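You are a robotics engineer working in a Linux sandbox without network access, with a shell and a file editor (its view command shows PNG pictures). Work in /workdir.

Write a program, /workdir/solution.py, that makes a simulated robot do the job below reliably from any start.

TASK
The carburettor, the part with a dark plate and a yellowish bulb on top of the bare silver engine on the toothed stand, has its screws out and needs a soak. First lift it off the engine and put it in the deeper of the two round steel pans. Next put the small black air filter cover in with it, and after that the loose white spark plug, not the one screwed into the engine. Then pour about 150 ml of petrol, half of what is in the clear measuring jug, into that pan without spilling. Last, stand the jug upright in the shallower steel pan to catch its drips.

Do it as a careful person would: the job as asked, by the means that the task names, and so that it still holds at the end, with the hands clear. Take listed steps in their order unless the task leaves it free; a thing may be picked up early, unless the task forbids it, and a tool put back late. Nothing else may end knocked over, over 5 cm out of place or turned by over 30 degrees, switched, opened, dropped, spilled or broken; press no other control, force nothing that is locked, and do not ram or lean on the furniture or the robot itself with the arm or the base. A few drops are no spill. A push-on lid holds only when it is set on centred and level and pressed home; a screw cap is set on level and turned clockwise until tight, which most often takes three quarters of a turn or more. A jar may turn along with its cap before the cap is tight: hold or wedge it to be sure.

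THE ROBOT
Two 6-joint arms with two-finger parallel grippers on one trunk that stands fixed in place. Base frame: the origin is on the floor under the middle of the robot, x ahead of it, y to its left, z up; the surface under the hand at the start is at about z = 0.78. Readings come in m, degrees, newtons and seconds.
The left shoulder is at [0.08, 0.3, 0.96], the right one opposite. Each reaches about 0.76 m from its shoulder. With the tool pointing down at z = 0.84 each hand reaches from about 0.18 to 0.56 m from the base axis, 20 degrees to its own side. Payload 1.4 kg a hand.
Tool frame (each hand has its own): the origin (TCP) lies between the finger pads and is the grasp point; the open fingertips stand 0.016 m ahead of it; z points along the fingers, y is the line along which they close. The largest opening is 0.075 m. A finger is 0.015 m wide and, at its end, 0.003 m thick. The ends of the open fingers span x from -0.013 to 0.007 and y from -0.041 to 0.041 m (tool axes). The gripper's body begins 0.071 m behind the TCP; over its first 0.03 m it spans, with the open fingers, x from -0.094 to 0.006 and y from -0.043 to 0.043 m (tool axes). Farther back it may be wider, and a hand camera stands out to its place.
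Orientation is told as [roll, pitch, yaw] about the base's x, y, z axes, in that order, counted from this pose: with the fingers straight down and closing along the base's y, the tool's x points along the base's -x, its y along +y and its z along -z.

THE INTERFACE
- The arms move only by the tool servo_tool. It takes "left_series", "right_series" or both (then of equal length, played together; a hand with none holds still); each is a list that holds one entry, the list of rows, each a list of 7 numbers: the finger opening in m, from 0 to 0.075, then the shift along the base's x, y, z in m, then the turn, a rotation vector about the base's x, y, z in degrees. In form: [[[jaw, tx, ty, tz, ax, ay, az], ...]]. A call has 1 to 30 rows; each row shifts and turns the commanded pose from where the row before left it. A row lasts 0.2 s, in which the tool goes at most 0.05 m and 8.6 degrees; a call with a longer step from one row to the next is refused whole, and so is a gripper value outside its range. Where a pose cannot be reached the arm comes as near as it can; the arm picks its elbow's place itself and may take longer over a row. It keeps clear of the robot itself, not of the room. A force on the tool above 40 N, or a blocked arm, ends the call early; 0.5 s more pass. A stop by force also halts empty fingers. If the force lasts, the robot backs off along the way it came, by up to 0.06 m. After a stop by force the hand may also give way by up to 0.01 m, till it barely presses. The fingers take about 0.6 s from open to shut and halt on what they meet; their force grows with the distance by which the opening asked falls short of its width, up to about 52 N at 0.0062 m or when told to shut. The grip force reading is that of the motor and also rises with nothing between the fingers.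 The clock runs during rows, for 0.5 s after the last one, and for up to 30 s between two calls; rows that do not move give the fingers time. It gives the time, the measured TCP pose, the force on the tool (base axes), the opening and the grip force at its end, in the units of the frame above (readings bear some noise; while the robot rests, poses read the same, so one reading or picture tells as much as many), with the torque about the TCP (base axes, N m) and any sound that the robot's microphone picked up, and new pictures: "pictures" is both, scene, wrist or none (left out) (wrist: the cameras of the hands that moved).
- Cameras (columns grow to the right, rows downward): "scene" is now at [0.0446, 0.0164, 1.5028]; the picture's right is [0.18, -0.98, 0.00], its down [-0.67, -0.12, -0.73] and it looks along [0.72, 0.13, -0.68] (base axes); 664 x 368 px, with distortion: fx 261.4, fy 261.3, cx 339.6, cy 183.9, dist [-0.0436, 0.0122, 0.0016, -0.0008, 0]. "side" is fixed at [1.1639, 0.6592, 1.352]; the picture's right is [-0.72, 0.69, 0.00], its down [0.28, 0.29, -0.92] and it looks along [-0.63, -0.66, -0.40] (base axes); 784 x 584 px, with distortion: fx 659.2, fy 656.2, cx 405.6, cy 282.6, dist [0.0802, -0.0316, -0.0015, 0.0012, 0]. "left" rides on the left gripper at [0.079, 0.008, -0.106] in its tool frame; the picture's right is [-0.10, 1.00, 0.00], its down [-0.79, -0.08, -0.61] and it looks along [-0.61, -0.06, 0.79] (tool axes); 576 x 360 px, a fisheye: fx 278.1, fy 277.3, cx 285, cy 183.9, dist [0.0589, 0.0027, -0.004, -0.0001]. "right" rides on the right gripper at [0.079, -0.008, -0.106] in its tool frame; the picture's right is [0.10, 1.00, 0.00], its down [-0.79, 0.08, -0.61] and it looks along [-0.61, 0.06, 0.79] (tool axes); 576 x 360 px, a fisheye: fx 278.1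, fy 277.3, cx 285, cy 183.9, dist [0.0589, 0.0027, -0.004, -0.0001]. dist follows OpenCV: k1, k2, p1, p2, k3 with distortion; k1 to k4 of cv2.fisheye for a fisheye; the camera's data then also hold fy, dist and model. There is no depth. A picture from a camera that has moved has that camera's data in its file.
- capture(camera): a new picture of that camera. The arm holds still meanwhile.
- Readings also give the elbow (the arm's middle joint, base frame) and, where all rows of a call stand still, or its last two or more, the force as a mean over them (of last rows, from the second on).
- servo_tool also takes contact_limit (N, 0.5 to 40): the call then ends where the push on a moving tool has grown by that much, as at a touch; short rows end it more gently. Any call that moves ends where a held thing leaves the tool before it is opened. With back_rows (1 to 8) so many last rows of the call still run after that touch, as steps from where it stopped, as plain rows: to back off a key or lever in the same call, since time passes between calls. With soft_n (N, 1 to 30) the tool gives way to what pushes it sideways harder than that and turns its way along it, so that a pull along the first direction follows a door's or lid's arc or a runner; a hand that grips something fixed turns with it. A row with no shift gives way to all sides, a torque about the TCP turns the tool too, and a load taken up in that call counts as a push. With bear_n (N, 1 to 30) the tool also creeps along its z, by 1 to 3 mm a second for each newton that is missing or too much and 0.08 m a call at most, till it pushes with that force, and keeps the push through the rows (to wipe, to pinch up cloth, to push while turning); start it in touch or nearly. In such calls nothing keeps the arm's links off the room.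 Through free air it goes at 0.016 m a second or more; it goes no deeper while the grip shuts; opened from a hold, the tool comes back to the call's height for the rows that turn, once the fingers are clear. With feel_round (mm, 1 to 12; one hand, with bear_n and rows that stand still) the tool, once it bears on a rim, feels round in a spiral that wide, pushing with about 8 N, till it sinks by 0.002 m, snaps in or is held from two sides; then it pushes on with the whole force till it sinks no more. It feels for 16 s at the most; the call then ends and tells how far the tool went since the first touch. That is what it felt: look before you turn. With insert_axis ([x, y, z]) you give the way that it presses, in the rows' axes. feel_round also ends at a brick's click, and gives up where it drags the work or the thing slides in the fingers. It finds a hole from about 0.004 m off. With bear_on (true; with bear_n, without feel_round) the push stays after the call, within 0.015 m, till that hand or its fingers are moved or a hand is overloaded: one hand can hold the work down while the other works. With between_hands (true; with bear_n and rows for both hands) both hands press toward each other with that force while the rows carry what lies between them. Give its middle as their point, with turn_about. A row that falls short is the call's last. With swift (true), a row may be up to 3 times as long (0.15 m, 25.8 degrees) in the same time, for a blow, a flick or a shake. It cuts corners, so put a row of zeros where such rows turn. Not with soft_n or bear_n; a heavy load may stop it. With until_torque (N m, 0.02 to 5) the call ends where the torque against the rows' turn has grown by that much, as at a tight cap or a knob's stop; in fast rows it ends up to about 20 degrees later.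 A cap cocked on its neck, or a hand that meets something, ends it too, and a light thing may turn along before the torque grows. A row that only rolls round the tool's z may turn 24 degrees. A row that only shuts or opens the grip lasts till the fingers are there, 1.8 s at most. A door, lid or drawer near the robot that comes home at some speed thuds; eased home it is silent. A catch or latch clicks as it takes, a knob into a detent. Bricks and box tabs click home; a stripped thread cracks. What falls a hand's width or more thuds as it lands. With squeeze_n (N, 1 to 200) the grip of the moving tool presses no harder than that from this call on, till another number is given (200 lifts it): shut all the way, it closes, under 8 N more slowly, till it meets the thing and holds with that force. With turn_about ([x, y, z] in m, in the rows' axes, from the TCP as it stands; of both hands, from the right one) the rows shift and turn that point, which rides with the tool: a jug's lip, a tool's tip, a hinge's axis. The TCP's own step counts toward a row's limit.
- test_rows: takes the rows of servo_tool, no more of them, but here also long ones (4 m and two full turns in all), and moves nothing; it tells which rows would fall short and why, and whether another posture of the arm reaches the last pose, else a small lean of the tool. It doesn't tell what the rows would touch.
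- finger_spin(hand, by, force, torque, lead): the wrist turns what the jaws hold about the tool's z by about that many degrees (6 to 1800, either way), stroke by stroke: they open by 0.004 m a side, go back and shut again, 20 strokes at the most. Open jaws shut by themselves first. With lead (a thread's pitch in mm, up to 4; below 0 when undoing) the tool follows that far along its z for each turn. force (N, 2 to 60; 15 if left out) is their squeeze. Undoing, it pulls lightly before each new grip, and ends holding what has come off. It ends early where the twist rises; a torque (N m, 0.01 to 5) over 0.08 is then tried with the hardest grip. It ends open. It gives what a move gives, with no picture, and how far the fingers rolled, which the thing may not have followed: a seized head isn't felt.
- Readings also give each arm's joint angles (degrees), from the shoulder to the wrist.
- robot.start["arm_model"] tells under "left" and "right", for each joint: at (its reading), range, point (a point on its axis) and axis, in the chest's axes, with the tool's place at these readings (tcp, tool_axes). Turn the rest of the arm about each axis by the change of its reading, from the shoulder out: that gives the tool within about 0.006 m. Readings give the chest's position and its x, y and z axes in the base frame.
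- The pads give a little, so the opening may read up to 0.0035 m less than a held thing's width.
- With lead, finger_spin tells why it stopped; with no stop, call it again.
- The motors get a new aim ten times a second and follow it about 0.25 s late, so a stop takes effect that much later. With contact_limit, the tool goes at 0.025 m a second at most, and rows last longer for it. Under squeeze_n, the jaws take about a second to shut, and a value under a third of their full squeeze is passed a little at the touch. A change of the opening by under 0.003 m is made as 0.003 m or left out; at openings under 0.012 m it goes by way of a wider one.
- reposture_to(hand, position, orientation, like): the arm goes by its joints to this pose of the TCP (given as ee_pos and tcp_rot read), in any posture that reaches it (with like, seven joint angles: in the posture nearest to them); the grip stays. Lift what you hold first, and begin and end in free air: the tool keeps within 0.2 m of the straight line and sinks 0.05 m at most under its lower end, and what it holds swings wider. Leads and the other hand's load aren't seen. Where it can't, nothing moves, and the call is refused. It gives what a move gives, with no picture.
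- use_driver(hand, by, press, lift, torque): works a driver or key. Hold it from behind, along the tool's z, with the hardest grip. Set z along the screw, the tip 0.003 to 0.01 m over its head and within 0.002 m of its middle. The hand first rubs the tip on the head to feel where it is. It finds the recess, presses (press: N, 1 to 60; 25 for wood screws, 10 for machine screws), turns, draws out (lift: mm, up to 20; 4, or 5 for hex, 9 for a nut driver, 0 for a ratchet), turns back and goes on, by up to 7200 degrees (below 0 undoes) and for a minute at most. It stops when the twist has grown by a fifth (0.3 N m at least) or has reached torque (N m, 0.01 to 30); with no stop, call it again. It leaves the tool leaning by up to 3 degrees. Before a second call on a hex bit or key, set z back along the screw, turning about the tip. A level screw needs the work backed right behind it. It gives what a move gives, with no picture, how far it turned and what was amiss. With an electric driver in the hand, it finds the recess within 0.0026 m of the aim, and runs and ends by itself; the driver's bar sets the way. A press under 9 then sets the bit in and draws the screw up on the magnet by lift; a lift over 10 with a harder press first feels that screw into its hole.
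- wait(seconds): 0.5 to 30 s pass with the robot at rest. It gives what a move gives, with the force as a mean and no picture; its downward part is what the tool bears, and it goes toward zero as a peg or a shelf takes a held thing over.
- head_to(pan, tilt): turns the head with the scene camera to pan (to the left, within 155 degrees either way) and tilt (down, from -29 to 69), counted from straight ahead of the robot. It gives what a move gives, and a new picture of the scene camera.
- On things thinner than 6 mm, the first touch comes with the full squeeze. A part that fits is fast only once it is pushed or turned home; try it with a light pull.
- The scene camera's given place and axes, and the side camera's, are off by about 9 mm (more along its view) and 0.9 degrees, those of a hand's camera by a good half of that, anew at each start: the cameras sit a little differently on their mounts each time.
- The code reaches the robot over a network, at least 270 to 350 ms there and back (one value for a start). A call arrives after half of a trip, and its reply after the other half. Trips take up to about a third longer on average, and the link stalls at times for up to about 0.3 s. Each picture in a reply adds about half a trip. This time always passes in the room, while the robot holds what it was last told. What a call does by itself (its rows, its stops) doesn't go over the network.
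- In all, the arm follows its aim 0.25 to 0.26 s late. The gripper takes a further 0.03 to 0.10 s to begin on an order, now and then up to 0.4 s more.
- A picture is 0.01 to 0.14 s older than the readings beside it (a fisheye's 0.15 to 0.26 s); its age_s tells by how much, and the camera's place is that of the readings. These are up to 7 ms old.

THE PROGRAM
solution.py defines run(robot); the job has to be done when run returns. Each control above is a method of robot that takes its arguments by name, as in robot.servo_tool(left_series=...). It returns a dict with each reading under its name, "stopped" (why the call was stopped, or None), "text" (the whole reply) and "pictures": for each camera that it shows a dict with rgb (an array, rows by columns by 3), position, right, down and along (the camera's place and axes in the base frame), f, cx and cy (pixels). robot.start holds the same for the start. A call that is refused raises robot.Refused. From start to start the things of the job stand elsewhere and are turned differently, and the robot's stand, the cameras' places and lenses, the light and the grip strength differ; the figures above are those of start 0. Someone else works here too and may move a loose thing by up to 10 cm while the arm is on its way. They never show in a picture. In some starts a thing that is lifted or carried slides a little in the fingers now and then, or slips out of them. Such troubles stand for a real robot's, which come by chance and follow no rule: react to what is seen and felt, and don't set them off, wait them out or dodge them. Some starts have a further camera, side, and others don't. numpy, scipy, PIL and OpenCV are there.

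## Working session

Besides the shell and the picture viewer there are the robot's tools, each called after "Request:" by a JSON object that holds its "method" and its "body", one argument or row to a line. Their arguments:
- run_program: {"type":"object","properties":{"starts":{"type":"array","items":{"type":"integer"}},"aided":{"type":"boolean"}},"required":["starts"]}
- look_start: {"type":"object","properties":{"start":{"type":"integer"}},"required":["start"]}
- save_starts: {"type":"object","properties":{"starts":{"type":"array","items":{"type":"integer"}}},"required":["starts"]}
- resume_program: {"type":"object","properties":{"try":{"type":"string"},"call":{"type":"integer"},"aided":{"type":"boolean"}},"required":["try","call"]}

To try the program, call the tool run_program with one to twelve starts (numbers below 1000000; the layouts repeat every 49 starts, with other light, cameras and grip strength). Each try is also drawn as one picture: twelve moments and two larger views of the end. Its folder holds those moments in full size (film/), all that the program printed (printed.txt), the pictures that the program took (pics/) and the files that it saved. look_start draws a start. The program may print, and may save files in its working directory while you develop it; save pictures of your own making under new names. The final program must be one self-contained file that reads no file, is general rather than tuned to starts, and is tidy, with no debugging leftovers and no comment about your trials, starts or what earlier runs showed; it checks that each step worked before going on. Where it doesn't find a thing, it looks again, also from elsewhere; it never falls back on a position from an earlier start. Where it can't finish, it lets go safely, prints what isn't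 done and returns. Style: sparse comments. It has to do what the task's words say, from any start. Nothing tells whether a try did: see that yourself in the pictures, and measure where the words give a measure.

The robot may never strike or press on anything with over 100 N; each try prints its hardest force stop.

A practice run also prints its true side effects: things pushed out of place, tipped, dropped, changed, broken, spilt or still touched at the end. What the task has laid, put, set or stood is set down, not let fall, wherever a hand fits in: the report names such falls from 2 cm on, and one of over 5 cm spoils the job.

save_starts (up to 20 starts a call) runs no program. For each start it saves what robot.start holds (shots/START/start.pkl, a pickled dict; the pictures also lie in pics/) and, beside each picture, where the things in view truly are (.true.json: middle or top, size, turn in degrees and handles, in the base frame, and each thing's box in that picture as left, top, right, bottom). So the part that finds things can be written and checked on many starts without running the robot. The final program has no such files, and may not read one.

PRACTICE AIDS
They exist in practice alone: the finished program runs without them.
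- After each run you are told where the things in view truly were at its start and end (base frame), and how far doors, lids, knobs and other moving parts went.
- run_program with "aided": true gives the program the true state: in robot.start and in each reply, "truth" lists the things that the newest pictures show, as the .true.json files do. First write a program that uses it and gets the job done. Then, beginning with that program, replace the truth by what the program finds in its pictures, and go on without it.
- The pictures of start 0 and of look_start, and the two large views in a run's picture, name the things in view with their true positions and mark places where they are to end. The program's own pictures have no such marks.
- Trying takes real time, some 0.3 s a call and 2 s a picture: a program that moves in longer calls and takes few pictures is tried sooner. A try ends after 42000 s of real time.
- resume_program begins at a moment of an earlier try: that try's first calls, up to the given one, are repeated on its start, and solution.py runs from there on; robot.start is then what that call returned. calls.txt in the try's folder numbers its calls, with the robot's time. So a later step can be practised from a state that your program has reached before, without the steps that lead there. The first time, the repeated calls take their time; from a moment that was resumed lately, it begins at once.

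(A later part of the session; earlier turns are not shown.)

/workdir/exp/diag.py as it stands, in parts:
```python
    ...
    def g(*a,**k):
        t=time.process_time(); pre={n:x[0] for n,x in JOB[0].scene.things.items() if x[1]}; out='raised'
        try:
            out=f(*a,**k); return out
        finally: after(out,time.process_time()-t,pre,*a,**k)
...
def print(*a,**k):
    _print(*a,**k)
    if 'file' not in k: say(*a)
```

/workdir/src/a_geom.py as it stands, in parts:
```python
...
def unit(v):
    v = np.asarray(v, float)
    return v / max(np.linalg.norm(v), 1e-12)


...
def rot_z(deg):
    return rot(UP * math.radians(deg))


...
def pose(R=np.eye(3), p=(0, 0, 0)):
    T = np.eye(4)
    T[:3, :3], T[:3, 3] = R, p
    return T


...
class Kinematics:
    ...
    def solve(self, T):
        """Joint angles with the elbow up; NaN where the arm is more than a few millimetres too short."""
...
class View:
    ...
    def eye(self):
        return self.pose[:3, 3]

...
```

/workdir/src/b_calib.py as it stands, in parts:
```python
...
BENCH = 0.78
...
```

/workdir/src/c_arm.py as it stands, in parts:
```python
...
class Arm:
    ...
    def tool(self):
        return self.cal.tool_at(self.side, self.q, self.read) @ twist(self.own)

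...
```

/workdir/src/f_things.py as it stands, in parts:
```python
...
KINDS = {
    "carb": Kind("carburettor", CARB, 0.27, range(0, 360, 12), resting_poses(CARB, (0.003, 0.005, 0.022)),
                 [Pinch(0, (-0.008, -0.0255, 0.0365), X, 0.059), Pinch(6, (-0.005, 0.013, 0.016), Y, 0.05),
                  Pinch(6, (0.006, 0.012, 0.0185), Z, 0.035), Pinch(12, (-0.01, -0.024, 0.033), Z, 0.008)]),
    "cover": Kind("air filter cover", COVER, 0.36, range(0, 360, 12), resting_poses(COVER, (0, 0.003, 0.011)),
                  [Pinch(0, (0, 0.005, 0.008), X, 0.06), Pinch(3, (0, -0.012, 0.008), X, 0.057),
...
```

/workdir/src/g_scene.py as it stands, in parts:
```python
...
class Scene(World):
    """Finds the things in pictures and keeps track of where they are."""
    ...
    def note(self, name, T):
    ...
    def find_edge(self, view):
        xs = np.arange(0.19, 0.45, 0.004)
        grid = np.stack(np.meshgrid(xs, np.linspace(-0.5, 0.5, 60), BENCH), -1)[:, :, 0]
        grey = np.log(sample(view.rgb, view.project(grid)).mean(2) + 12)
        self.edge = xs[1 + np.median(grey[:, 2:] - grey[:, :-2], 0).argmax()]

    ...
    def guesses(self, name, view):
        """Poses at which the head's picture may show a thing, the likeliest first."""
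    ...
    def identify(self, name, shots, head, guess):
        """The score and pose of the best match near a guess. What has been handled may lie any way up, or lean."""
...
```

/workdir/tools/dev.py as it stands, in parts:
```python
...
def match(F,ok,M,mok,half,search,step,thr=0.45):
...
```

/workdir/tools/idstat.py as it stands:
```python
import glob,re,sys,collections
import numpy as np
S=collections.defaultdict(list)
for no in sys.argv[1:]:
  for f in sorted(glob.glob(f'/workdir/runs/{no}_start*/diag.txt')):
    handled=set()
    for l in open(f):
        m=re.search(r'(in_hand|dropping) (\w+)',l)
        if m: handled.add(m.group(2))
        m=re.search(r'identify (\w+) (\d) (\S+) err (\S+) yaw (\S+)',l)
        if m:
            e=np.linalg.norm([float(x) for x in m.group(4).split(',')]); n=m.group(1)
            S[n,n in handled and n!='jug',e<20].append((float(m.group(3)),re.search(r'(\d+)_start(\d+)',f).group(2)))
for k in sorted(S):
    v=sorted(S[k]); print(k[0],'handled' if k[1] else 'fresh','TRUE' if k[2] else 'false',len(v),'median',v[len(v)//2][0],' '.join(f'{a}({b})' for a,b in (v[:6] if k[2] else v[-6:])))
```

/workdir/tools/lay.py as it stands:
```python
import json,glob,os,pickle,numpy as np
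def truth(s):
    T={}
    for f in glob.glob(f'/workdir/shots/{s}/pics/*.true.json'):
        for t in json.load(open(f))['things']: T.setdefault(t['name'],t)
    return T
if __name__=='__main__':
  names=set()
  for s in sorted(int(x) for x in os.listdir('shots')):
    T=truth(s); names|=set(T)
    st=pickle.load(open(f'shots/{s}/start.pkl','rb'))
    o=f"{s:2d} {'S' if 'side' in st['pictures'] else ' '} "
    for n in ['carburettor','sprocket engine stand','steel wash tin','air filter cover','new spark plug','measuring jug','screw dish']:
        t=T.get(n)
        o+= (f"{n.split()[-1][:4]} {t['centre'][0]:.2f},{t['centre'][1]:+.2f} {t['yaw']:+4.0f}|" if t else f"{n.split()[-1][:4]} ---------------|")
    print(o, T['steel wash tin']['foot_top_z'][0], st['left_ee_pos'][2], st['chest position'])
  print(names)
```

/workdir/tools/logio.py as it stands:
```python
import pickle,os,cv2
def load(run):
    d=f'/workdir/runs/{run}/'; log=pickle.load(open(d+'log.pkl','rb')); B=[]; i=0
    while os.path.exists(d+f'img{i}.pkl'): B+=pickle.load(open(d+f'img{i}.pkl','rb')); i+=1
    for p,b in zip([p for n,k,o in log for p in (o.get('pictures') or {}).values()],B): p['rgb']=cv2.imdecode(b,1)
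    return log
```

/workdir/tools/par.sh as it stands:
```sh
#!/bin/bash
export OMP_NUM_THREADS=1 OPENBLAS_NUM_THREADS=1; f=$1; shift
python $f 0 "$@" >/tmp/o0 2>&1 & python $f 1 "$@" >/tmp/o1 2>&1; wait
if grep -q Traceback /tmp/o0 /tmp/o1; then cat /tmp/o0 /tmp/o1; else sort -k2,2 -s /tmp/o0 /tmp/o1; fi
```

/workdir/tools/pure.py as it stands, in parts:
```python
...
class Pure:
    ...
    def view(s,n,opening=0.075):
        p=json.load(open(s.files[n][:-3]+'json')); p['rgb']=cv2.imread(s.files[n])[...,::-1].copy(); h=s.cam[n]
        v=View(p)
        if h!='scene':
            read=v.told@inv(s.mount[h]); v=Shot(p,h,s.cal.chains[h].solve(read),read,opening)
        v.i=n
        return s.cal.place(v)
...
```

View /workdir/v/m.png

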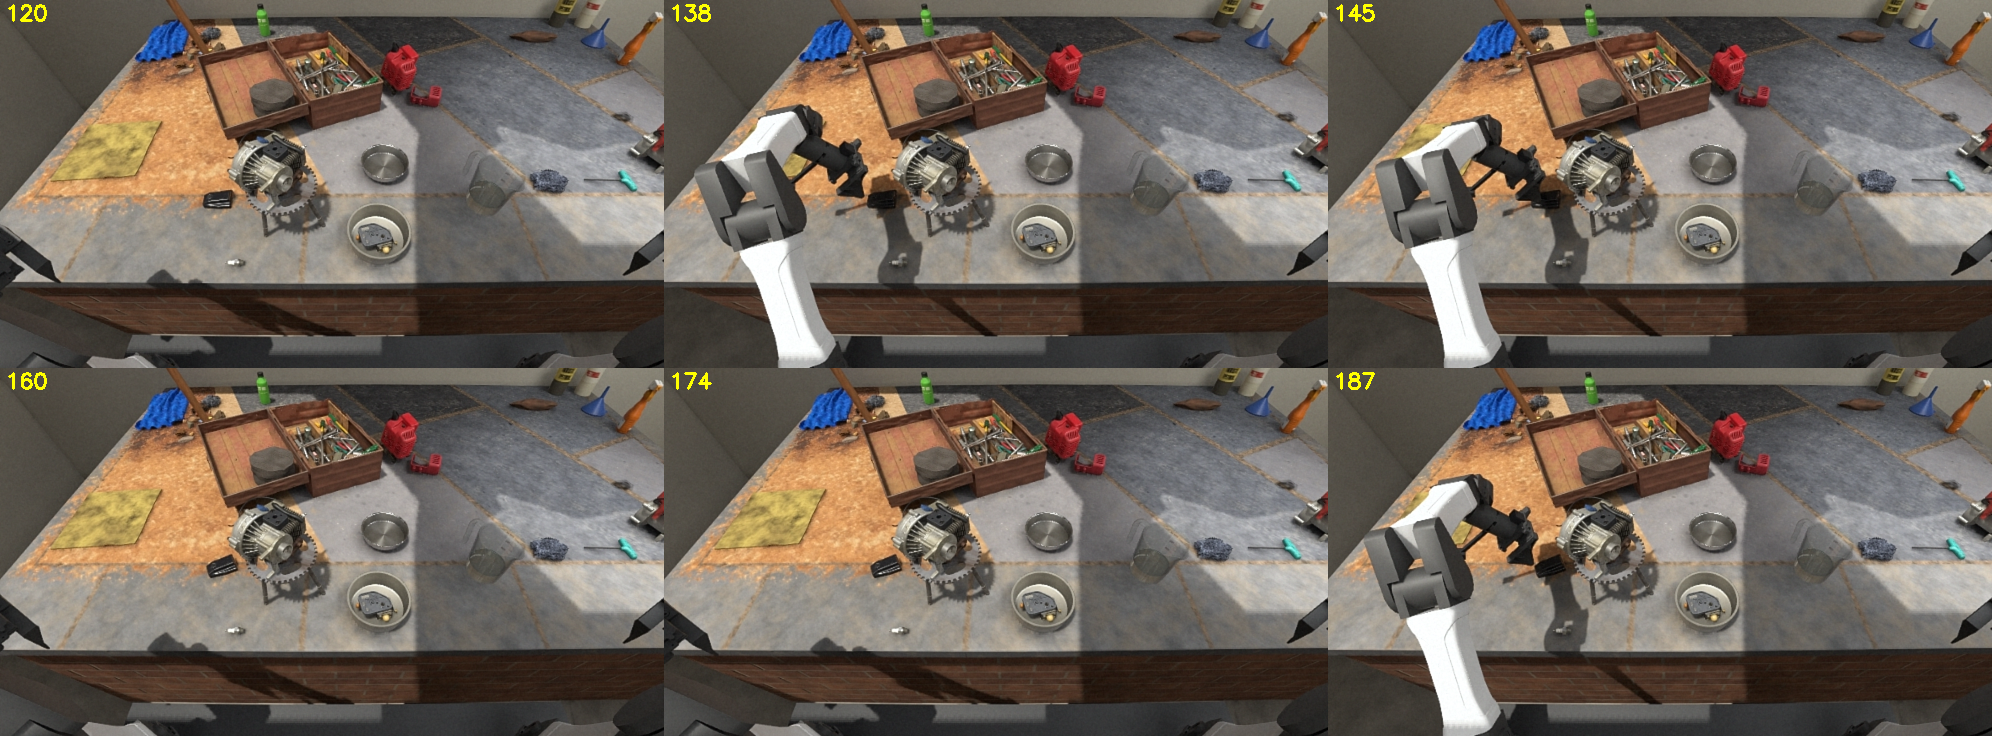

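```bash
cd /workdir; grep -H "in_hand cover" runs/0*/diag.txt | sed 's/runs.//; s/.diag.txt.*\( w 0\.[0-9]*\).*/\1/' | awk '$3<0.054 || $3>0.062' | uniq | tr '\n' ';'; echo; cat tools/fuzz.py; cat tools/fz.sh; cat tools/sim.py
```

```text
018_start18 w 0.0348;018_start29 w 0.0623;019_start18 w 0.0348;019_start18 w 0.0347;020_start53 w 0.0356;020_start53 w 0.0355;020_start57 w 0.0348;020_start60 w 0.0353;020_start73 w 0.0636;020_start73 w 0.0632;024_start235 w 0.0499;024_start235 w 0.0497;025_start256 w 0.035;025_start266 w 0.0531;026_start294 w 0.0347;026_start306 w 0.0349;026_start317 w 0.0519;
"""offline planner fuzz: sag, friction, offsets, noise, moved things. usage: par.sh tools/fuzz.py from to | par.sh tools/fuzz.py only n n n"""
import sys; sys.path[:0]=['/workdir/tools']
from sim import *
import sim
LAY=sorted(int(x) for x in os.listdir('/workdir/shots'))
RAD={'carb':0.13,'cover':0.05,'plug':0.035,'tin':0.085,'dish':0.075,'jug':0.075}
MASS={'carb':0.2,'cover':0.03,'plug':0.04,'jug':0.35}
class Soft(Robot):
    def __init__(s,seed):
        s.k=LAY[seed%len(LAY)]; super().__init__(s.k); s.rng=r=np.random.default_rng(seed); s.true=Calibration(s.ch,None)
        for h in SIDES:
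            x=np.zeros(18); x[:6]=r.normal((0,-.015,.004,0,0,0),(.005,.005,.004,.05,.03,.05)); x[6:9]=r.normal(0,.005,3); x[6]+=.22*x[3]; x[15:]=r.normal((.006,0,0),.003); s.true.arm[h]=x
        s.edge=edge=s.P['carb'][0,3]-0.222; s.eng=s.P['carb'][:2,3].copy(); s.dropped=None
        n=r.choice(['cover','tin','dish','jug','plug',''],p=[.15,.15,.15,.15,.05,.35])
        for _ in range(50 if n else 0):
            Q=shifted(s.P[n],heading(r.uniform(0,360))*r.uniform(.04,.1)); Q[:3,:3]=rot_z(r.uniform(-20,20))@Q[:3,:3]
            if Q[0,3]>edge+RAD[n]*0.8 and all(np.hypot(*(Q-s.P[m])[:2,3])>RAD[n]+RAD[m]+.025 for m in s.P if m!=n):
                s.P[n]=Q; s.notes.append(f'moved {n} to {Q[0,3]:.2f},{Q[1,3]:.2f}'); break
        s.q={h:s.ch[h].at.copy() for h in SIDES}; s.gain=r.uniform(.7,1.4); s.w=0; s.minroom=99; s.chaos=float(os.environ.get('CHAOS',0))
    def sag(s,h,q):
        T,pts,links=s.ch[h].frames(q); out=links[0]@s.ch[h].out; m=MASS[s.held[h][0]] if h in s.held else 0
        d=np.array([(T[:3,3]-pts[k])@out for k in (1,2,3)])
        return np.r_[0,s.gain*d*(np.array([.03,.02,.03])+m*np.array([.06,.06,.15])),0,0]
    def servo_tool(s,**kw):
        h='left' if 'left_series' in kw else 'right'; far=False; s.calls+=1; ch=s.ch[h]
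        for r in kw[h+'_series'][0]:
            assert np.linalg.norm(r[1:4])<=0.05 and np.linalg.norm(r[4:])<=8.6 and 0<=r[0]<=0.075,r
            s.rows+=1; C=s.cmd[h]; s.cmd[h]=C=pose(rot(np.radians(r[4:]))@C[:3,:3],C[:3,3]+r[1:4])
            for d in np.arange(0,.1,.001):
                q=ch.solve(shifted(C,d*unit(ch.points[1]-apply(C,ch.wrist))))
                if not np.isnan(q).any(): break
            else: q=s.q[h]
            q=np.clip(q,ch.low*[1,1,0,1,1,1],ch.high); e=gap(ch.forward(q),C); far|=e[0]>0.012 or e[1]>5; last=q
            q=q+s.sag(h,q); band=np.radians([.25,.3,.35,.7,.7,.7])*s.rng.uniform(.3,1.2,6)
            s.q[h]=q=np.clip(s.q[h],q-band,q+band); T=ch.forward(q); s.minroom=min(s.minroom,ch.room(q))
            s.now[h+'_joint angles']=np.insert(np.degrees(q),2,0).round(1).tolist(); s.now[h+'_ee_pos']=T[:3,3].tolist()
            s.now[h+'_tcp_rot']=Rotation.from_matrix(T[:3,:3]@DOWN_POSE).as_euler('xyz',degrees=True).tolist()
            C=s.true.true_tool(h,q)
            if r[0]>0 and s.dropped==h: s.dropped=None
            if r[0]==0 and h not in s.held and s.dropped!=h:
                n=min(s.P,key=lambda n:KINDS[n].shape.distance(apply(inv(s.P[n]),C[:3,3]))); H=inv(C)@s.P[n]
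                if n in PARTS and s.rng.random()<.2: H=pose(rot(Y*s.rng.normal(0,.1)),s.rng.normal(0,(.003,0,.002)))@H
                s.held[h]=(n,H); s.now[h+'_width']=s.w if n in PARTS else .0096
            elif r[0]>0:
                if h in s.held:
                    n=s.held.pop(h)[0]; ref=s.P['tin' if n!='jug' else 'dish']; d=(apply(s.P[n],KINDS[n].shape.middle*(n!='jug'))-ref[:3,3])*1e3
                    s.notes.append(f"{n}@{d[0]:.0f},{d[1]:.0f},{d[2]:.0f} y{bearing(s.P[n][:3,0 if n!='plug' else 2]):.0f} t{math.degrees(math.acos(min(1,s.P[n][2,2]))):.0f} r{ch.room(q):.0f}")
                    if n=='jug': s.P[n]=pose(rot_z(bearing(s.P[n][:3,0])),np.r_[s.P[n][:2,3],BENCH+0.014*(np.hypot(*d[:2])<40)])
                s.now[h+'_width']=r[0]
            if h in s.held: s.P[s.held[h][0]]=C@s.held[h][1]
            s.vol=min(s.vol,max(0,150+15.5*(69.1-math.degrees(math.acos(min(1,s.P['jug'][2,2]))))))
            stop=s.rng.random()<s.chaos/2500 and s.rows>500 and 'force'
            if h in s.held and r[1] and s.held[h][0]!='jug' and s.rng.random()<s.chaos/400:
                n=s.held.pop(h)[0]; s.now[h+'_width']=0.0; s.dropped=h; stop='left '+n; K=KINDS[n]; edge=s.edge
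                for k in range(500):
                    p=np.r_[s.P[n][:2,3]+s.rng.normal(0,.03+k*.0005,2),BENCH]
                    if p[0]>edge+.03 and np.hypot(*(p[:2]-s.eng))>.14 and all(np.hypot(*(p-s.P[m][:3,3])[:2])>.04+(.04 if m=='carb' else RAD[m]) for m in s.P if m!=n): break
                s.P[n]=pose(rot_z(s.rng.uniform(0,360)),p)@K.rests[s.rng.choice([0,0,1,2,-1,-1] if n=='carb' else [0,-1])]; stop+=f' {p[0]:.2f},{p[1]:.2f} t{math.degrees(math.acos(np.clip(s.P[n][2,2],-1,1))):.0f}'
            if stop: s.cmd[h]=T.copy(); return dict(s.now,stopped=stop)
        if far: s.notes.append('FAR'); s.cmd[h]=ch.forward(last)
        return dict(s.now,**({'x out of reach':1} if far else {}))
def fstub(R):
    stub(R); r=R.rng
    def solve(c): c.arm={h:x.copy() for h,x in R.true.arm.items()}; return {'a':8}
    Calibration.solve=solve; Calibration.refine=lambda *a,**k:0
    def noisy(n,s): T=shifted(R.P[n],r.normal(0,(s,s,0))); T[:3,:3]=rot_z(r.normal(0,s*700))@T[:3,:3]; return T
    Scene.guesses=lambda s,n,v:[noisy(n,.003)]; Scene.identify=lambda s,n,v,h,g:(0.5,noisy(n,.0015))
    def hidden(s,name,view):
        a=next(a for a in s.rig.arms if a.load); c,rad=arm_balls(a,a.q[None]); c=c[0,rad>0]; rad=rad[rad>0]; eye=np.array([0.05,0.01,1.5])
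        P=s.where(name)[:3,3]+[heading(x)*0.075+UP*0.04 for x in range(0,360,10)]; u=(P-eye)/np.linalg.norm(P-eye,axis=1)[:,None]
        sh=(np.linalg.norm(np.cross(u[:,None],c-eye),axis=2)>rad+0.008).all(1).mean()
        if sh<0.6: R.notes.append(f'vis {name} {sh:.2f}')
        return sh<0.25 or R.rng.random()<R.chaos*0.1
    Scene.hidden=hidden; R.vol=300
    def petrol(shots,H,e): return 0.5,R.vol
    h_job.petrol_in=petrol
    h_job.in_hand=lambda sh,shots,H,roll=0:next(iter(R.held.values()))[1] if sh is not JUG else H
_ch=Worker.check_hold
Worker.check_hold=lambda s,a,v:_ch(s,a,v) or s.rig.robot.rng.random()<0.2*s.rig.robot.chaos
def one(seed):
    R=Soft(seed); fstub(R); t=time.process_time(); h_job.print=lambda s:R.notes.append('|'+s+'|')
    try: run(R)
    except Exception: R.notes.append('CRASH '+traceback.format_exc()[-600:])
    print(f's {seed:4d} L{R.k} cpu {time.process_time()-t:.0f} minroom {R.minroom:.0f}',' ; '.join(R.notes),flush=True); return R
if __name__=='__main__':
    seeds=[int(x) for x in sys.argv[3:]] if sys.argv[2]=='only' else range(int(sys.argv[2]),int(sys.argv[3]))
    for seed in seeds[int(sys.argv[1])::2]: one(seed)
#!/bin/bash
# fz.sh NAME args -> fuzz/NAME.txt + summary of the troubled seeds
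cd /workdir; mkdir -p fuzz; n=$1; shift; bash tools/par.sh tools/fuzz.py "$@" > fuzz/$n.txt
echo "$(grep -c '|Done' fuzz/$n.txt) done of $(grep -c '^s ' fuzz/$n.txt); FAR $(grep -c FAR fuzz/$n.txt)"
python - "$n" <<'P'
import sys,re,itertools
for l in open(f'/workdir/fuzz/{sys.argv[1]}.txt'):
    if re.search(r'Trouble: (?!force|left )',l) or 'CRASH' in l or not l.startswith('s '):
        p=[re.sub(r'@.*|(?<=Not done).*','',x) for x in re.sub(r'(<[^>]*>|vis \w+ [\d.]+)( ; )?|air filter ','',l.strip()).split(' ; ')]
        print('; '.join(k+(f' x{n}' if n>1 else '') for k,g in itertools.groupby(p) for n in [len(list(g))]).replace('Trouble: ','')[:260])
P
"""offline planning check: perfect servo, perception from truth. usage: par.sh tools/sim.py [starts]"""
import sys,os,time,pickle,traceback
sys.path[:0]=['/workdir/src','/workdir/tools']
from lay import truth
import h_job,g_scene
from h_job import *
np.set_printoptions(precision=3,suppress=True,linewidth=170)
NAMES={'carb':'carburettor','cover':'air filter cover','plug':'new spark plug','tin':'steel wash tin','dish':'screw dish','jug':'measuring jug'}
class Robot:
    class Refused(Exception): pass
    def __init__(s,k):
        s.start=pickle.load(open(f'/workdir/shots/{k}/start.pkl','rb')); T=truth(k); s.now=dict(s.start)
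        s.P={n:pose(rot_z(T[m]['yaw']),T[m]['centre'][:2]+[T[m]['foot_top_z'][0]]) for n,m in NAMES.items()}
        s.P['jug']=s.P['jug']@pose(p=[-0.0155,0,0]); s.P['plug']=shifted(s.P['plug'],UP*0.009)@pose(rot(Y*np.pi/2))
        s.ch={h:Kinematics(s.start['arm_model'][h],pose(np.eye(3),s.start['chest position'])) for h in SIDES}
        s.cmd={h:s.ch[h].home.copy() for h in SIDES}; s.T=dict(s.cmd); s.held={}; s.rows=s.calls=s.pics=0; s.notes=[]
    def servo_tool(s,**kw):
        h='left' if 'left_series' in kw else 'right'; far=False; s.calls+=1
        for r in kw[h+'_series'][0]:
            assert np.linalg.norm(r[1:4])<=0.05 and np.linalg.norm(r[4:])<=8.6 and 0<=r[0]<=0.075,r
            s.rows+=1; C=s.cmd[h]; s.cmd[h]=C=pose(rot(np.radians(r[4:]))@C[:3,:3],C[:3,3]+r[1:4]); q=s.ch[h].solve(C)
            if np.isnan(q).any() or (q<s.ch[h].low*[1,1,0,1,1,1]).any() or (q>s.ch[h].high).any(): far=True; continue
            s.T[h]=C; s.now[h+'_joint angles']=np.insert(np.degrees(q),2,0).tolist(); s.now[h+'_ee_pos']=C[:3,3].tolist()
            s.now[h+'_tcp_rot']=Rotation.from_matrix(C[:3,:3]@DOWN_POSE).as_euler('xyz',degrees=True).tolist()
            if r[0]==0 and h not in s.held:
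                n=min(s.P,key=lambda n:KINDS[n].shape.distance(apply(inv(s.P[n]),C[:3,3])))
                s.held[h]=(n,inv(C)@s.P[n]); s.now[h+'_width']=s.w if n in PARTS else .0096
            elif r[0]>0:
                if h in s.held:
                    n=s.held.pop(h)[0]; ref=s.P['tin' if n!='jug' else 'dish']; d=(apply(s.P[n],KINDS[n].shape.middle)-ref[:3,3])*1e3
                    s.notes.append(f"{n}@{d[0]:.0f},{d[1]:.0f},{d[2]:.0f} y{bearing(s.P[n][:3,0 if n!='plug' else 2]):.0f} t{math.degrees(math.acos(min(1,s.P[n][2,2]))):.0f} r{s.ch[h].room(q):.0f}")
                s.now[h+'_width']=r[0]
            if h in s.held: s.P[s.held[h][0]]=C@s.held[h][1]
        if far: s.notes.append('FAR'); s.cmd[h]=s.T[h].copy()
        return dict(s.now,**({'x out of reach':1} if far else {}))
    def capture(s,camera): s.pics+=1; return dict(pictures=s.start['pictures'])
    def head_to(s,**kw): s.pics+=1; return dict(s.now)
    def wait(s,**kw): return dict(s.now)
def stub(R):
    Calibration.solve=lambda c:{'a':8}; Calibration.learn=lambda c,s:None; Calibration.link=lambda *a:None
    Scene.guesses=lambda s,n,v:[R.P[n]]; Scene.identify=lambda s,n,v,h,g:(0.5,R.P[n]); Scene.track=lambda s,n,a,b:False
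    def edge(s,v): s.edge=R.P['carb'][0,3]-0.222
    Scene.find_edge=edge; Scene.hidden=lambda *a:False; h_job.in_hand=lambda sh,shots,H,roll=0:H
    h_job.fit=lambda sh,v,T,*a,**k:(0.5,T); vols=iter([300]+[150]*9); h_job.petrol_in=lambda s,H,e:(0.5,next(vols))
_pf=Job.pinch_for
def pf(s,arm,n):
    o=_pf(s,arm,n)
    if o is not None:
        T=s.scene.where(n)@o[0]; ax=inv(o[0])[:3,:3]@o[1].axis
        s.rig.robot.w=o[1].width; s.rig.robot.notes.append(f"<{n} p{o[1].cost} lean{math.degrees(math.atan2(-T[2,0],-T[2,2])):.0f} roll{math.degrees(math.asin(T[2,1])):.0f} off{math.degrees(math.acos(min(1,abs(ax[1])))):.0f}>")
    return o
Job.pinch_for=pf
if __name__=='__main__':
    starts=[int(x) for x in sys.argv[2:]] or sorted(int(x) for x in os.listdir('/workdir/shots'))
    for k in starts[int(sys.argv[1])::2]:
        R=Robot(k); stub(R); t=time.process_time(); h_job.print=lambda s:R.notes.append('|'+s+'|')
        try: run(R)
        except Exception: print(traceback.format_exc())
        print(f's {k:2d} cpu {time.process_time()-t:.0f} calls {R.calls} rows {R.rows} pics {R.pics}',' ; '.join(R.notes),flush=True)
```

```bash
cd /workdir; for r in 020_start53 020_start57 020_start60 025_start256 026_start294 026_start306 024_start235 025_start266 026_start317; do echo -n "$r "; grep "in_hand cover" runs/$r/diag.txt | awk '$(NF-1)<0.054' | head -1; done; python - <<'E'
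import sys; sys.path[:0]=['/workdir/tools']
import re,cv2,numpy as np
from logio import load
ims=[]
for r in '025_start256 026_start294 026_start306 024_start235 025_start266 026_start317'.split():
    l=[x for x in open(f'/workdir/runs/{r}/diag.txt') if 'in_hand cover' in x and float(x.split()[-2])<0.054][0]; i=int(re.match(r'\[(\d+)',l).group(1))
    log=load(r); im=log[i][2]['pictures']['left']['rgb'][...,::-1]; im=(255*(im/255.)**0.6).astype(np.uint8)[20:260,120:460]; im=cv2.resize(im,None,fx=1.5,fy=1.5); cv2.putText(im,r,(5,20),0,.6,(0,255,255),2); ims.append(im)
cv2.imwrite('/workdir/v/m.png',np.vstack([np.hstack(ims[:3]),np.hstack(ims[3:])]))
E
```

```text
020_start53 [226] in_hand cover was err -2,8,-1 yaw 4 tilt 3/3 now err 4,1,-2 yaw 5 tilt 2/3 w 0.0356 1s
020_start57 [198] in_hand cover was err -4,11,-1 yaw 1 tilt 3/2 now err 1,2,-0 yaw 0 tilt 3/2 w 0.0348 1s
020_start60 [374] in_hand cover was err -4,-1,1 yaw -1 tilt 3/3 now err 1,2,-1 yaw -0 tilt 4/3 w 0.0353 1s
025_start256 [151] in_hand cover was err -9,3,1 yaw 2 tilt 3/4 now err -0,5,-1 yaw 1 tilt 4/4 w 0.035 0s
026_start294 [126] in_hand cover was err -8,5,0 yaw -1 tilt 2/3 now err -9,10,1 yaw -2 tilt 9/3 w 0.0347 0s
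026_start306 [116] in_hand cover was err -6,-1,-1 yaw 0 tilt 4/3 now err -1,1,1 yaw 1 tilt 4/3 w 0.0349 0s
024_start235 [124] in_hand cover was err -4,4,-0 yaw 1 tilt 2/1 now err -4,5,0 yaw 1 tilt 2/1 w 0.0499 0s
025_start266 [158] in_hand cover was err 5,-5,4 yaw 0 tilt 1/1 now err 3,1,1 yaw -0 tilt 2/1 w 0.0531 0s
026_start317 [145] in_hand cover was err 6,-6,5 yaw 5 tilt 1/6 now err 3,-1,0 yaw 0 tilt 5/6 w 0.0519 0s
```

View /workdir/v/m.png

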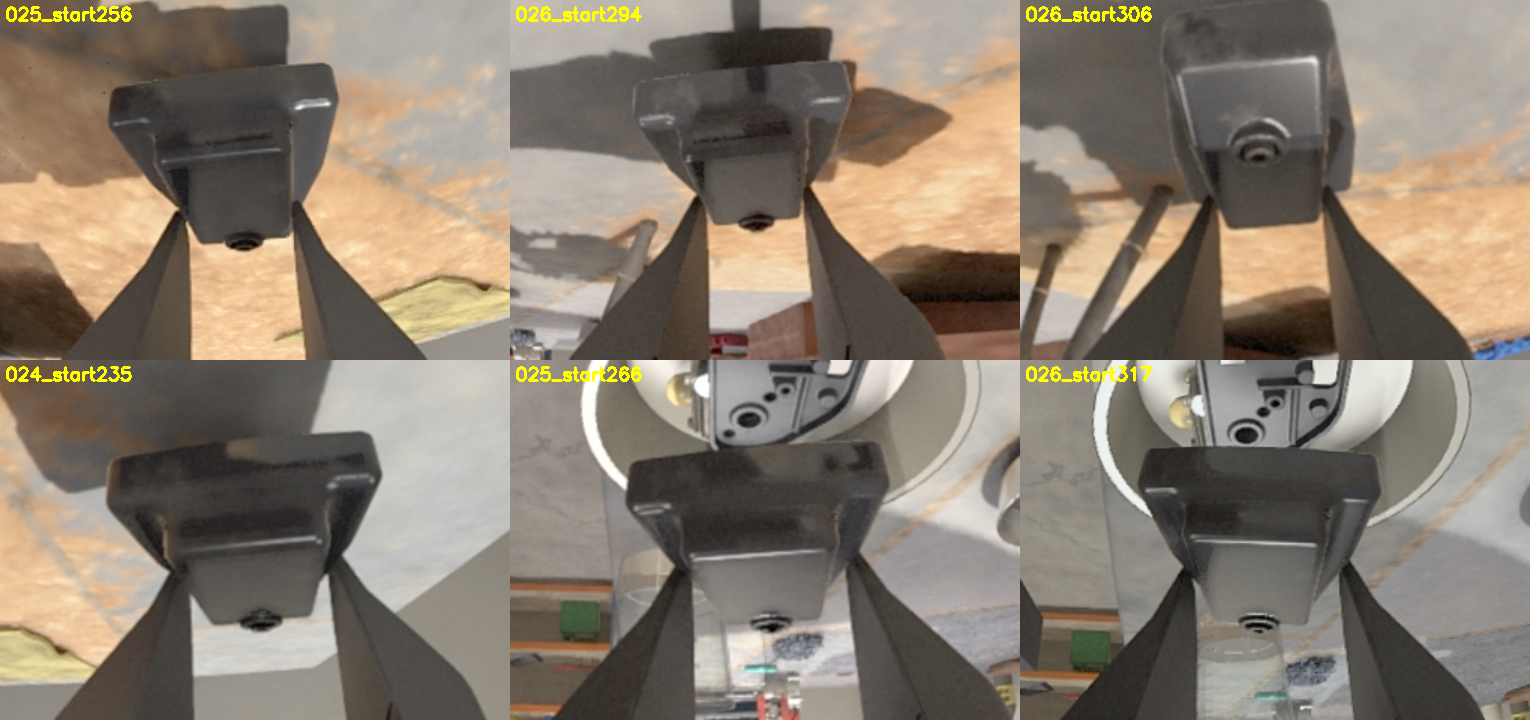

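```bash
cd /workdir; python tools/idstat.py 2>&1 | grep -i jug | cut -c1-260; for d in runs/02[3-6]*; do grep -m1 "identify jug" $d/diag.txt | sed 's/.*identify jug . \([0-9.]*\).*guess err \([-0-9,]*\).*/\1:\2/'; done | tr '\n' ' '; cat > /tmp/j3.py <<'E'
import sys; sys.path[:0]=['/workdir/tools']
from pure import *
P=Pure('031_start403'); sc=Scene(P.rig); v=P.view(4); 
sc.note("carb",sc.guesses("carb",v)[0]); sc.find_edge(v)
for name in KINDS: sc.note(name,sc.guesses(name,v)[0])
sc.note('jug',pose(rot_z(-168),(0.22,0.404,BENCH)))
ns=[n for n in P.cam if 249<=n<340]; head=None; grp=[]
def flush():
    if len(grp)>1:
        A=sum(np.eye(3)-np.outer(d,d) for e,d in rays); b=sum((np.eye(3)-np.outer(d,d))@e for e,d in rays); p=np.linalg.solve(A,b)
        s,T=sc.identify('jug',grp,head,pose(p=(p[0],p[1],BENCH))); print([g.i for g in grp],p.round(2),round(s,3))
rays=[]
for n in ns:
    if P.cam[n]=='scene': flush(); grp=[];rays=[]; head=P.view(n); continue
    s=P.view(n)
    if grp and (n-grp[-1].i>2 or len(grp)==3): flush(); grp=[];rays=[]
    grp.append(s); rays.append((s.eye,unit(s.tool[:3,:3]@[-0.39,0,0.92])))
E
python /tmp/j3.py; cat exp/diag.py exp/drop.py exp/dry.py
```

```text
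0.26:-3,-2,0 0.25:0,3,0 0.30:2,0,0 0.34:-1,-1,0 0.28:1,-1,0 0.31:-4,-11,0 0.34:0,-1,0 0.32:4,10,0 0.32:17,-18,0 0.32:19,-19,0 0.29:-2,1,0 0.37:-4,-0,0 0.31:-16,3,0 0.30:4,-3,0 0.26:7,-0,0 0.31:17,-22,0 0.25:3,-2,0 0.27:-3,-5,0 0.34:4,-2,0 0.28:2,-4,0 0.28:3,0,0 0.37:4,-5,0 0.05:66,144,0 0.26:1,-1,0 0.42:1,-0,0 0.35:-16,26,0 0.32:0,-2,0 0.26:2,2,0 0.23:0,2,0 0.34:3,-4,0 0.37:-3,-1,0 0.39:0,-6,0 0.30:3,-6,0 0.25:-1,-4,0 [253, 255] [0.21 0.4  0.86] 0.094
[264, 266] [0.21 0.4  0.86] 0.061
[270, 272, 274] [ 0.65 -0.1   0.85] 0.063
[277, 279, 281] [ 0.34 -0.13  0.85] 0.089
[288, 290, 292] [ 0.34 -0.13  0.86] 0.1
[295, 297] [ 0.62 -0.08  0.85] 0.07
[303, 305, 307] [0.23 0.33 0.87] 0.073
[317, 319, 321] [ 0.63 -0.1   0.86] 0.063
[324, 326, 328] [0.37 0.15 0.85] 0.075
NAMES={'carb':'carburettor','cover':'air filter cover','plug':'new spark plug','tin':'steel wash tin','dish':'screw dish','jug':'measuring jug'}
def say(*a):
    with open('diag.txt','a') as f: print(f'[{len(LOG)-1}]',*a,file=f)
def err(n,T):
    t=TRUTH.get(NAMES[n])
    if t is None or T is None: return ''
    c=apply(T,{'carb':(0,0,0.0185),'cover':(0,0,0.0133),'plug':(0,0,0),'tin':(0,0,0.0285),'dish':(0,0,0.0205),'jug':(0.0155,0,0.072)}[n])
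    d=(c-t['centre'])*1e3; y=wrap(bearing(T[:3,2 if n=='plug' else 0])-t['yaw']) if n not in('tin','dish') else 0
    return f"err {d[0]:.0f},{d[1]:.0f},{d[2]:.0f} yaw {y:.0f} tilt {math.degrees(math.acos(np.clip(T[2,2],-1,1))):.0f}/{t['tilt']:.0f}"
_vi=View.__init__
def _init(s,p):
    _vi(s,p); s.i=len(LOG)-1; s.truth=dict(TRUTH)
View.__init__=_init
def bare(v): return {k:x for k,x in v.__dict__.items() if k not in('rgb','links') and (k!='mask' or not v.fisheye)}
def spy(owner,name,after):
    get,put=(owner.__getitem__,owner.__setitem__) if isinstance(owner,dict) else (lambda n:getattr(owner,n),lambda n,f:setattr(owner,n,f))
    f=get(name)
    def g(*a,**k):
        t=time.process_time(); pre={n:x[0] for n,x in JOB[0].scene.things.items() if x[1]}; out='raised'
        try:
            out=f(*a,**k); return out
        finally: after(out,time.process_time()-t,pre,*a,**k)
    put(name,g)
JOB=[None]; _ji=Job.__init__
def _jinit(s,r): _ji(s,r); JOB[0]=s
Job.__init__=_jinit
def _n(shape): return next(n for n,k in KINDS.items() if k.shape is shape)
def a_id(out,t,pre,sc,n,views,head,guess):
    NOTES.append(('identify',n,[bare(v) for v in views+[head]],guess,pre,list(sc.before),out)); say('identify',n,len(views),f'{out[0]:.2f}',err(n,out[1]),'guess',err(n,guess),f'{t:.0f}s')
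spy(Scene,'identify',a_id)
def a_tr(out,t,pre,sc,n,shot,head):
    NOTES.append(('track',n,[bare(shot),bare(head)],None,pre,list(sc.before),(out,sc.where(n)))); say('track',n,out,'was',err(n,pre[n]),'now',err(n,sc.where(n)),f'{t:.0f}s')
spy(Scene,'track',a_tr)
def a_ih(out,t,pre,shape,shots,H,roll=3):
    n=_n(shape); NOTES.append(('in_hand',n,[bare(v) for v in shots],H,pre,[],out)); say('in_hand',n,'was',err(n,shots[-1].tool@H),'now',err(n,shots[-1].tool@out),f'w {shots[-1].opening} {t:.0f}s')
spy(globals(),'in_hand',a_ih)
def a_pe(out,t,pre,shots,H,e):
    NOTES.append(('petrol','jug',[bare(v) for v in shots],H,pre,[],out)); say('petrol',f'{out[0]:.2f} {out[1]:.0f} {t:.0f}s',{k:v for k,v in TRUTH.get(NAMES['jug'],{}).items() if k not in('name','centre','size','yaw','box','handles','foot_top_z')})
spy(globals(),'petrol_in',a_pe)
_rel=Worker.release
def _release(s,arm,o):
    n=arm.load.name; _rel(s,arm,o); say('release',n,((s.scene.middle(n)-s.scene.where('dish' if n=='jug' else 'tin')[:3,3])*1e3).round())
Worker.release=_release
_fit=fit
def fit(shape,views,T,shift,turn,*a,**k):
    import sys
    out=_fit(shape,views,T,shift,turn,*a,**k); who=sys._getframe(1).f_code.co_name
    if who in('lies_in_tin','jug_in_dish'):
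        n=_n(shape); NOTES.append(('after',n,[bare(v) for v in views],T,{n:x[0] for n,x in JOB[0].scene.things.items() if x[1]},[],out)); say('after',n,len(views),f'{out[0]:.2f}','was',err(n,T),'now',err(n,out[1]))
    return out
_print=print
def print(*a,**k):
    _print(*a,**k)
    if 'file' not in k: say(*a)
import os,re,json
_k=re.search(r'start(\d+)',os.getcwd()); DROP=json.load(open('/workdir/drops.json')).get(_k.group(1) if _k else '',{})
print(DROP)
_send=Arm.send
def _dsend(s,rows,**o):
    n=s.load and s.load.name
    if n=='jug': n='rim' if s.width<0.007 else 'handle' if JOB[0].left_over is None else 'after'
    if n and n+'_at' in DROP:
        p=s.tool[:3,3]+np.cumsum([r[1:4] for r in rows],0); near=np.linalg.norm((p-JOB[0].scene.where('tin')[:3,3])[:,:2],axis=1)<DROP[n+'_at']/1000
        if near.any(): DROP[n]=max(0,int(near.argmax())-1); del DROP[n+'_at']
    if n in DROP:
        if len(rows)>DROP[n]:
            k=DROP.pop(n); _send(s,rows[:k]); w=min(0.075,s.width+0.02); say('dropping',n,s.tool[:3,3].round(3))
            s.rig.call('servo_tool',**{f'{s.side}_series':[[[w]+r[1:] for r in rows[k:k+2]]+[[w]+[0.0]*6]*2+[[0.0]*7]]})
            raise Trouble('DEV DROP')
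        DROP[n]-=len(rows)
    return _send(s,rows,**o)
Arm.send=_dsend
if DROP.get('only')=='parts':
    def _nop(s): s.full=s.left_over=0
    Job.pour=Job.stand_jug=_nop
if DROP.get('only')=='jug':
    Job.transfer=lambda s,n:None
_tt=Job.tilt_to; _pi=petrol_in; POURED=[0]
def _tilt(s,arm,az,tilt,step=0.012,turn=3.0):
    if tilt>60: POURED[0]=150
    return _tt(s,arm,az,min(tilt,50))
Job.tilt_to=_tilt
def petrol_in(shot,H,e):
    s,v=_pi(shot,H,300); return s,v-POURED[0]
```

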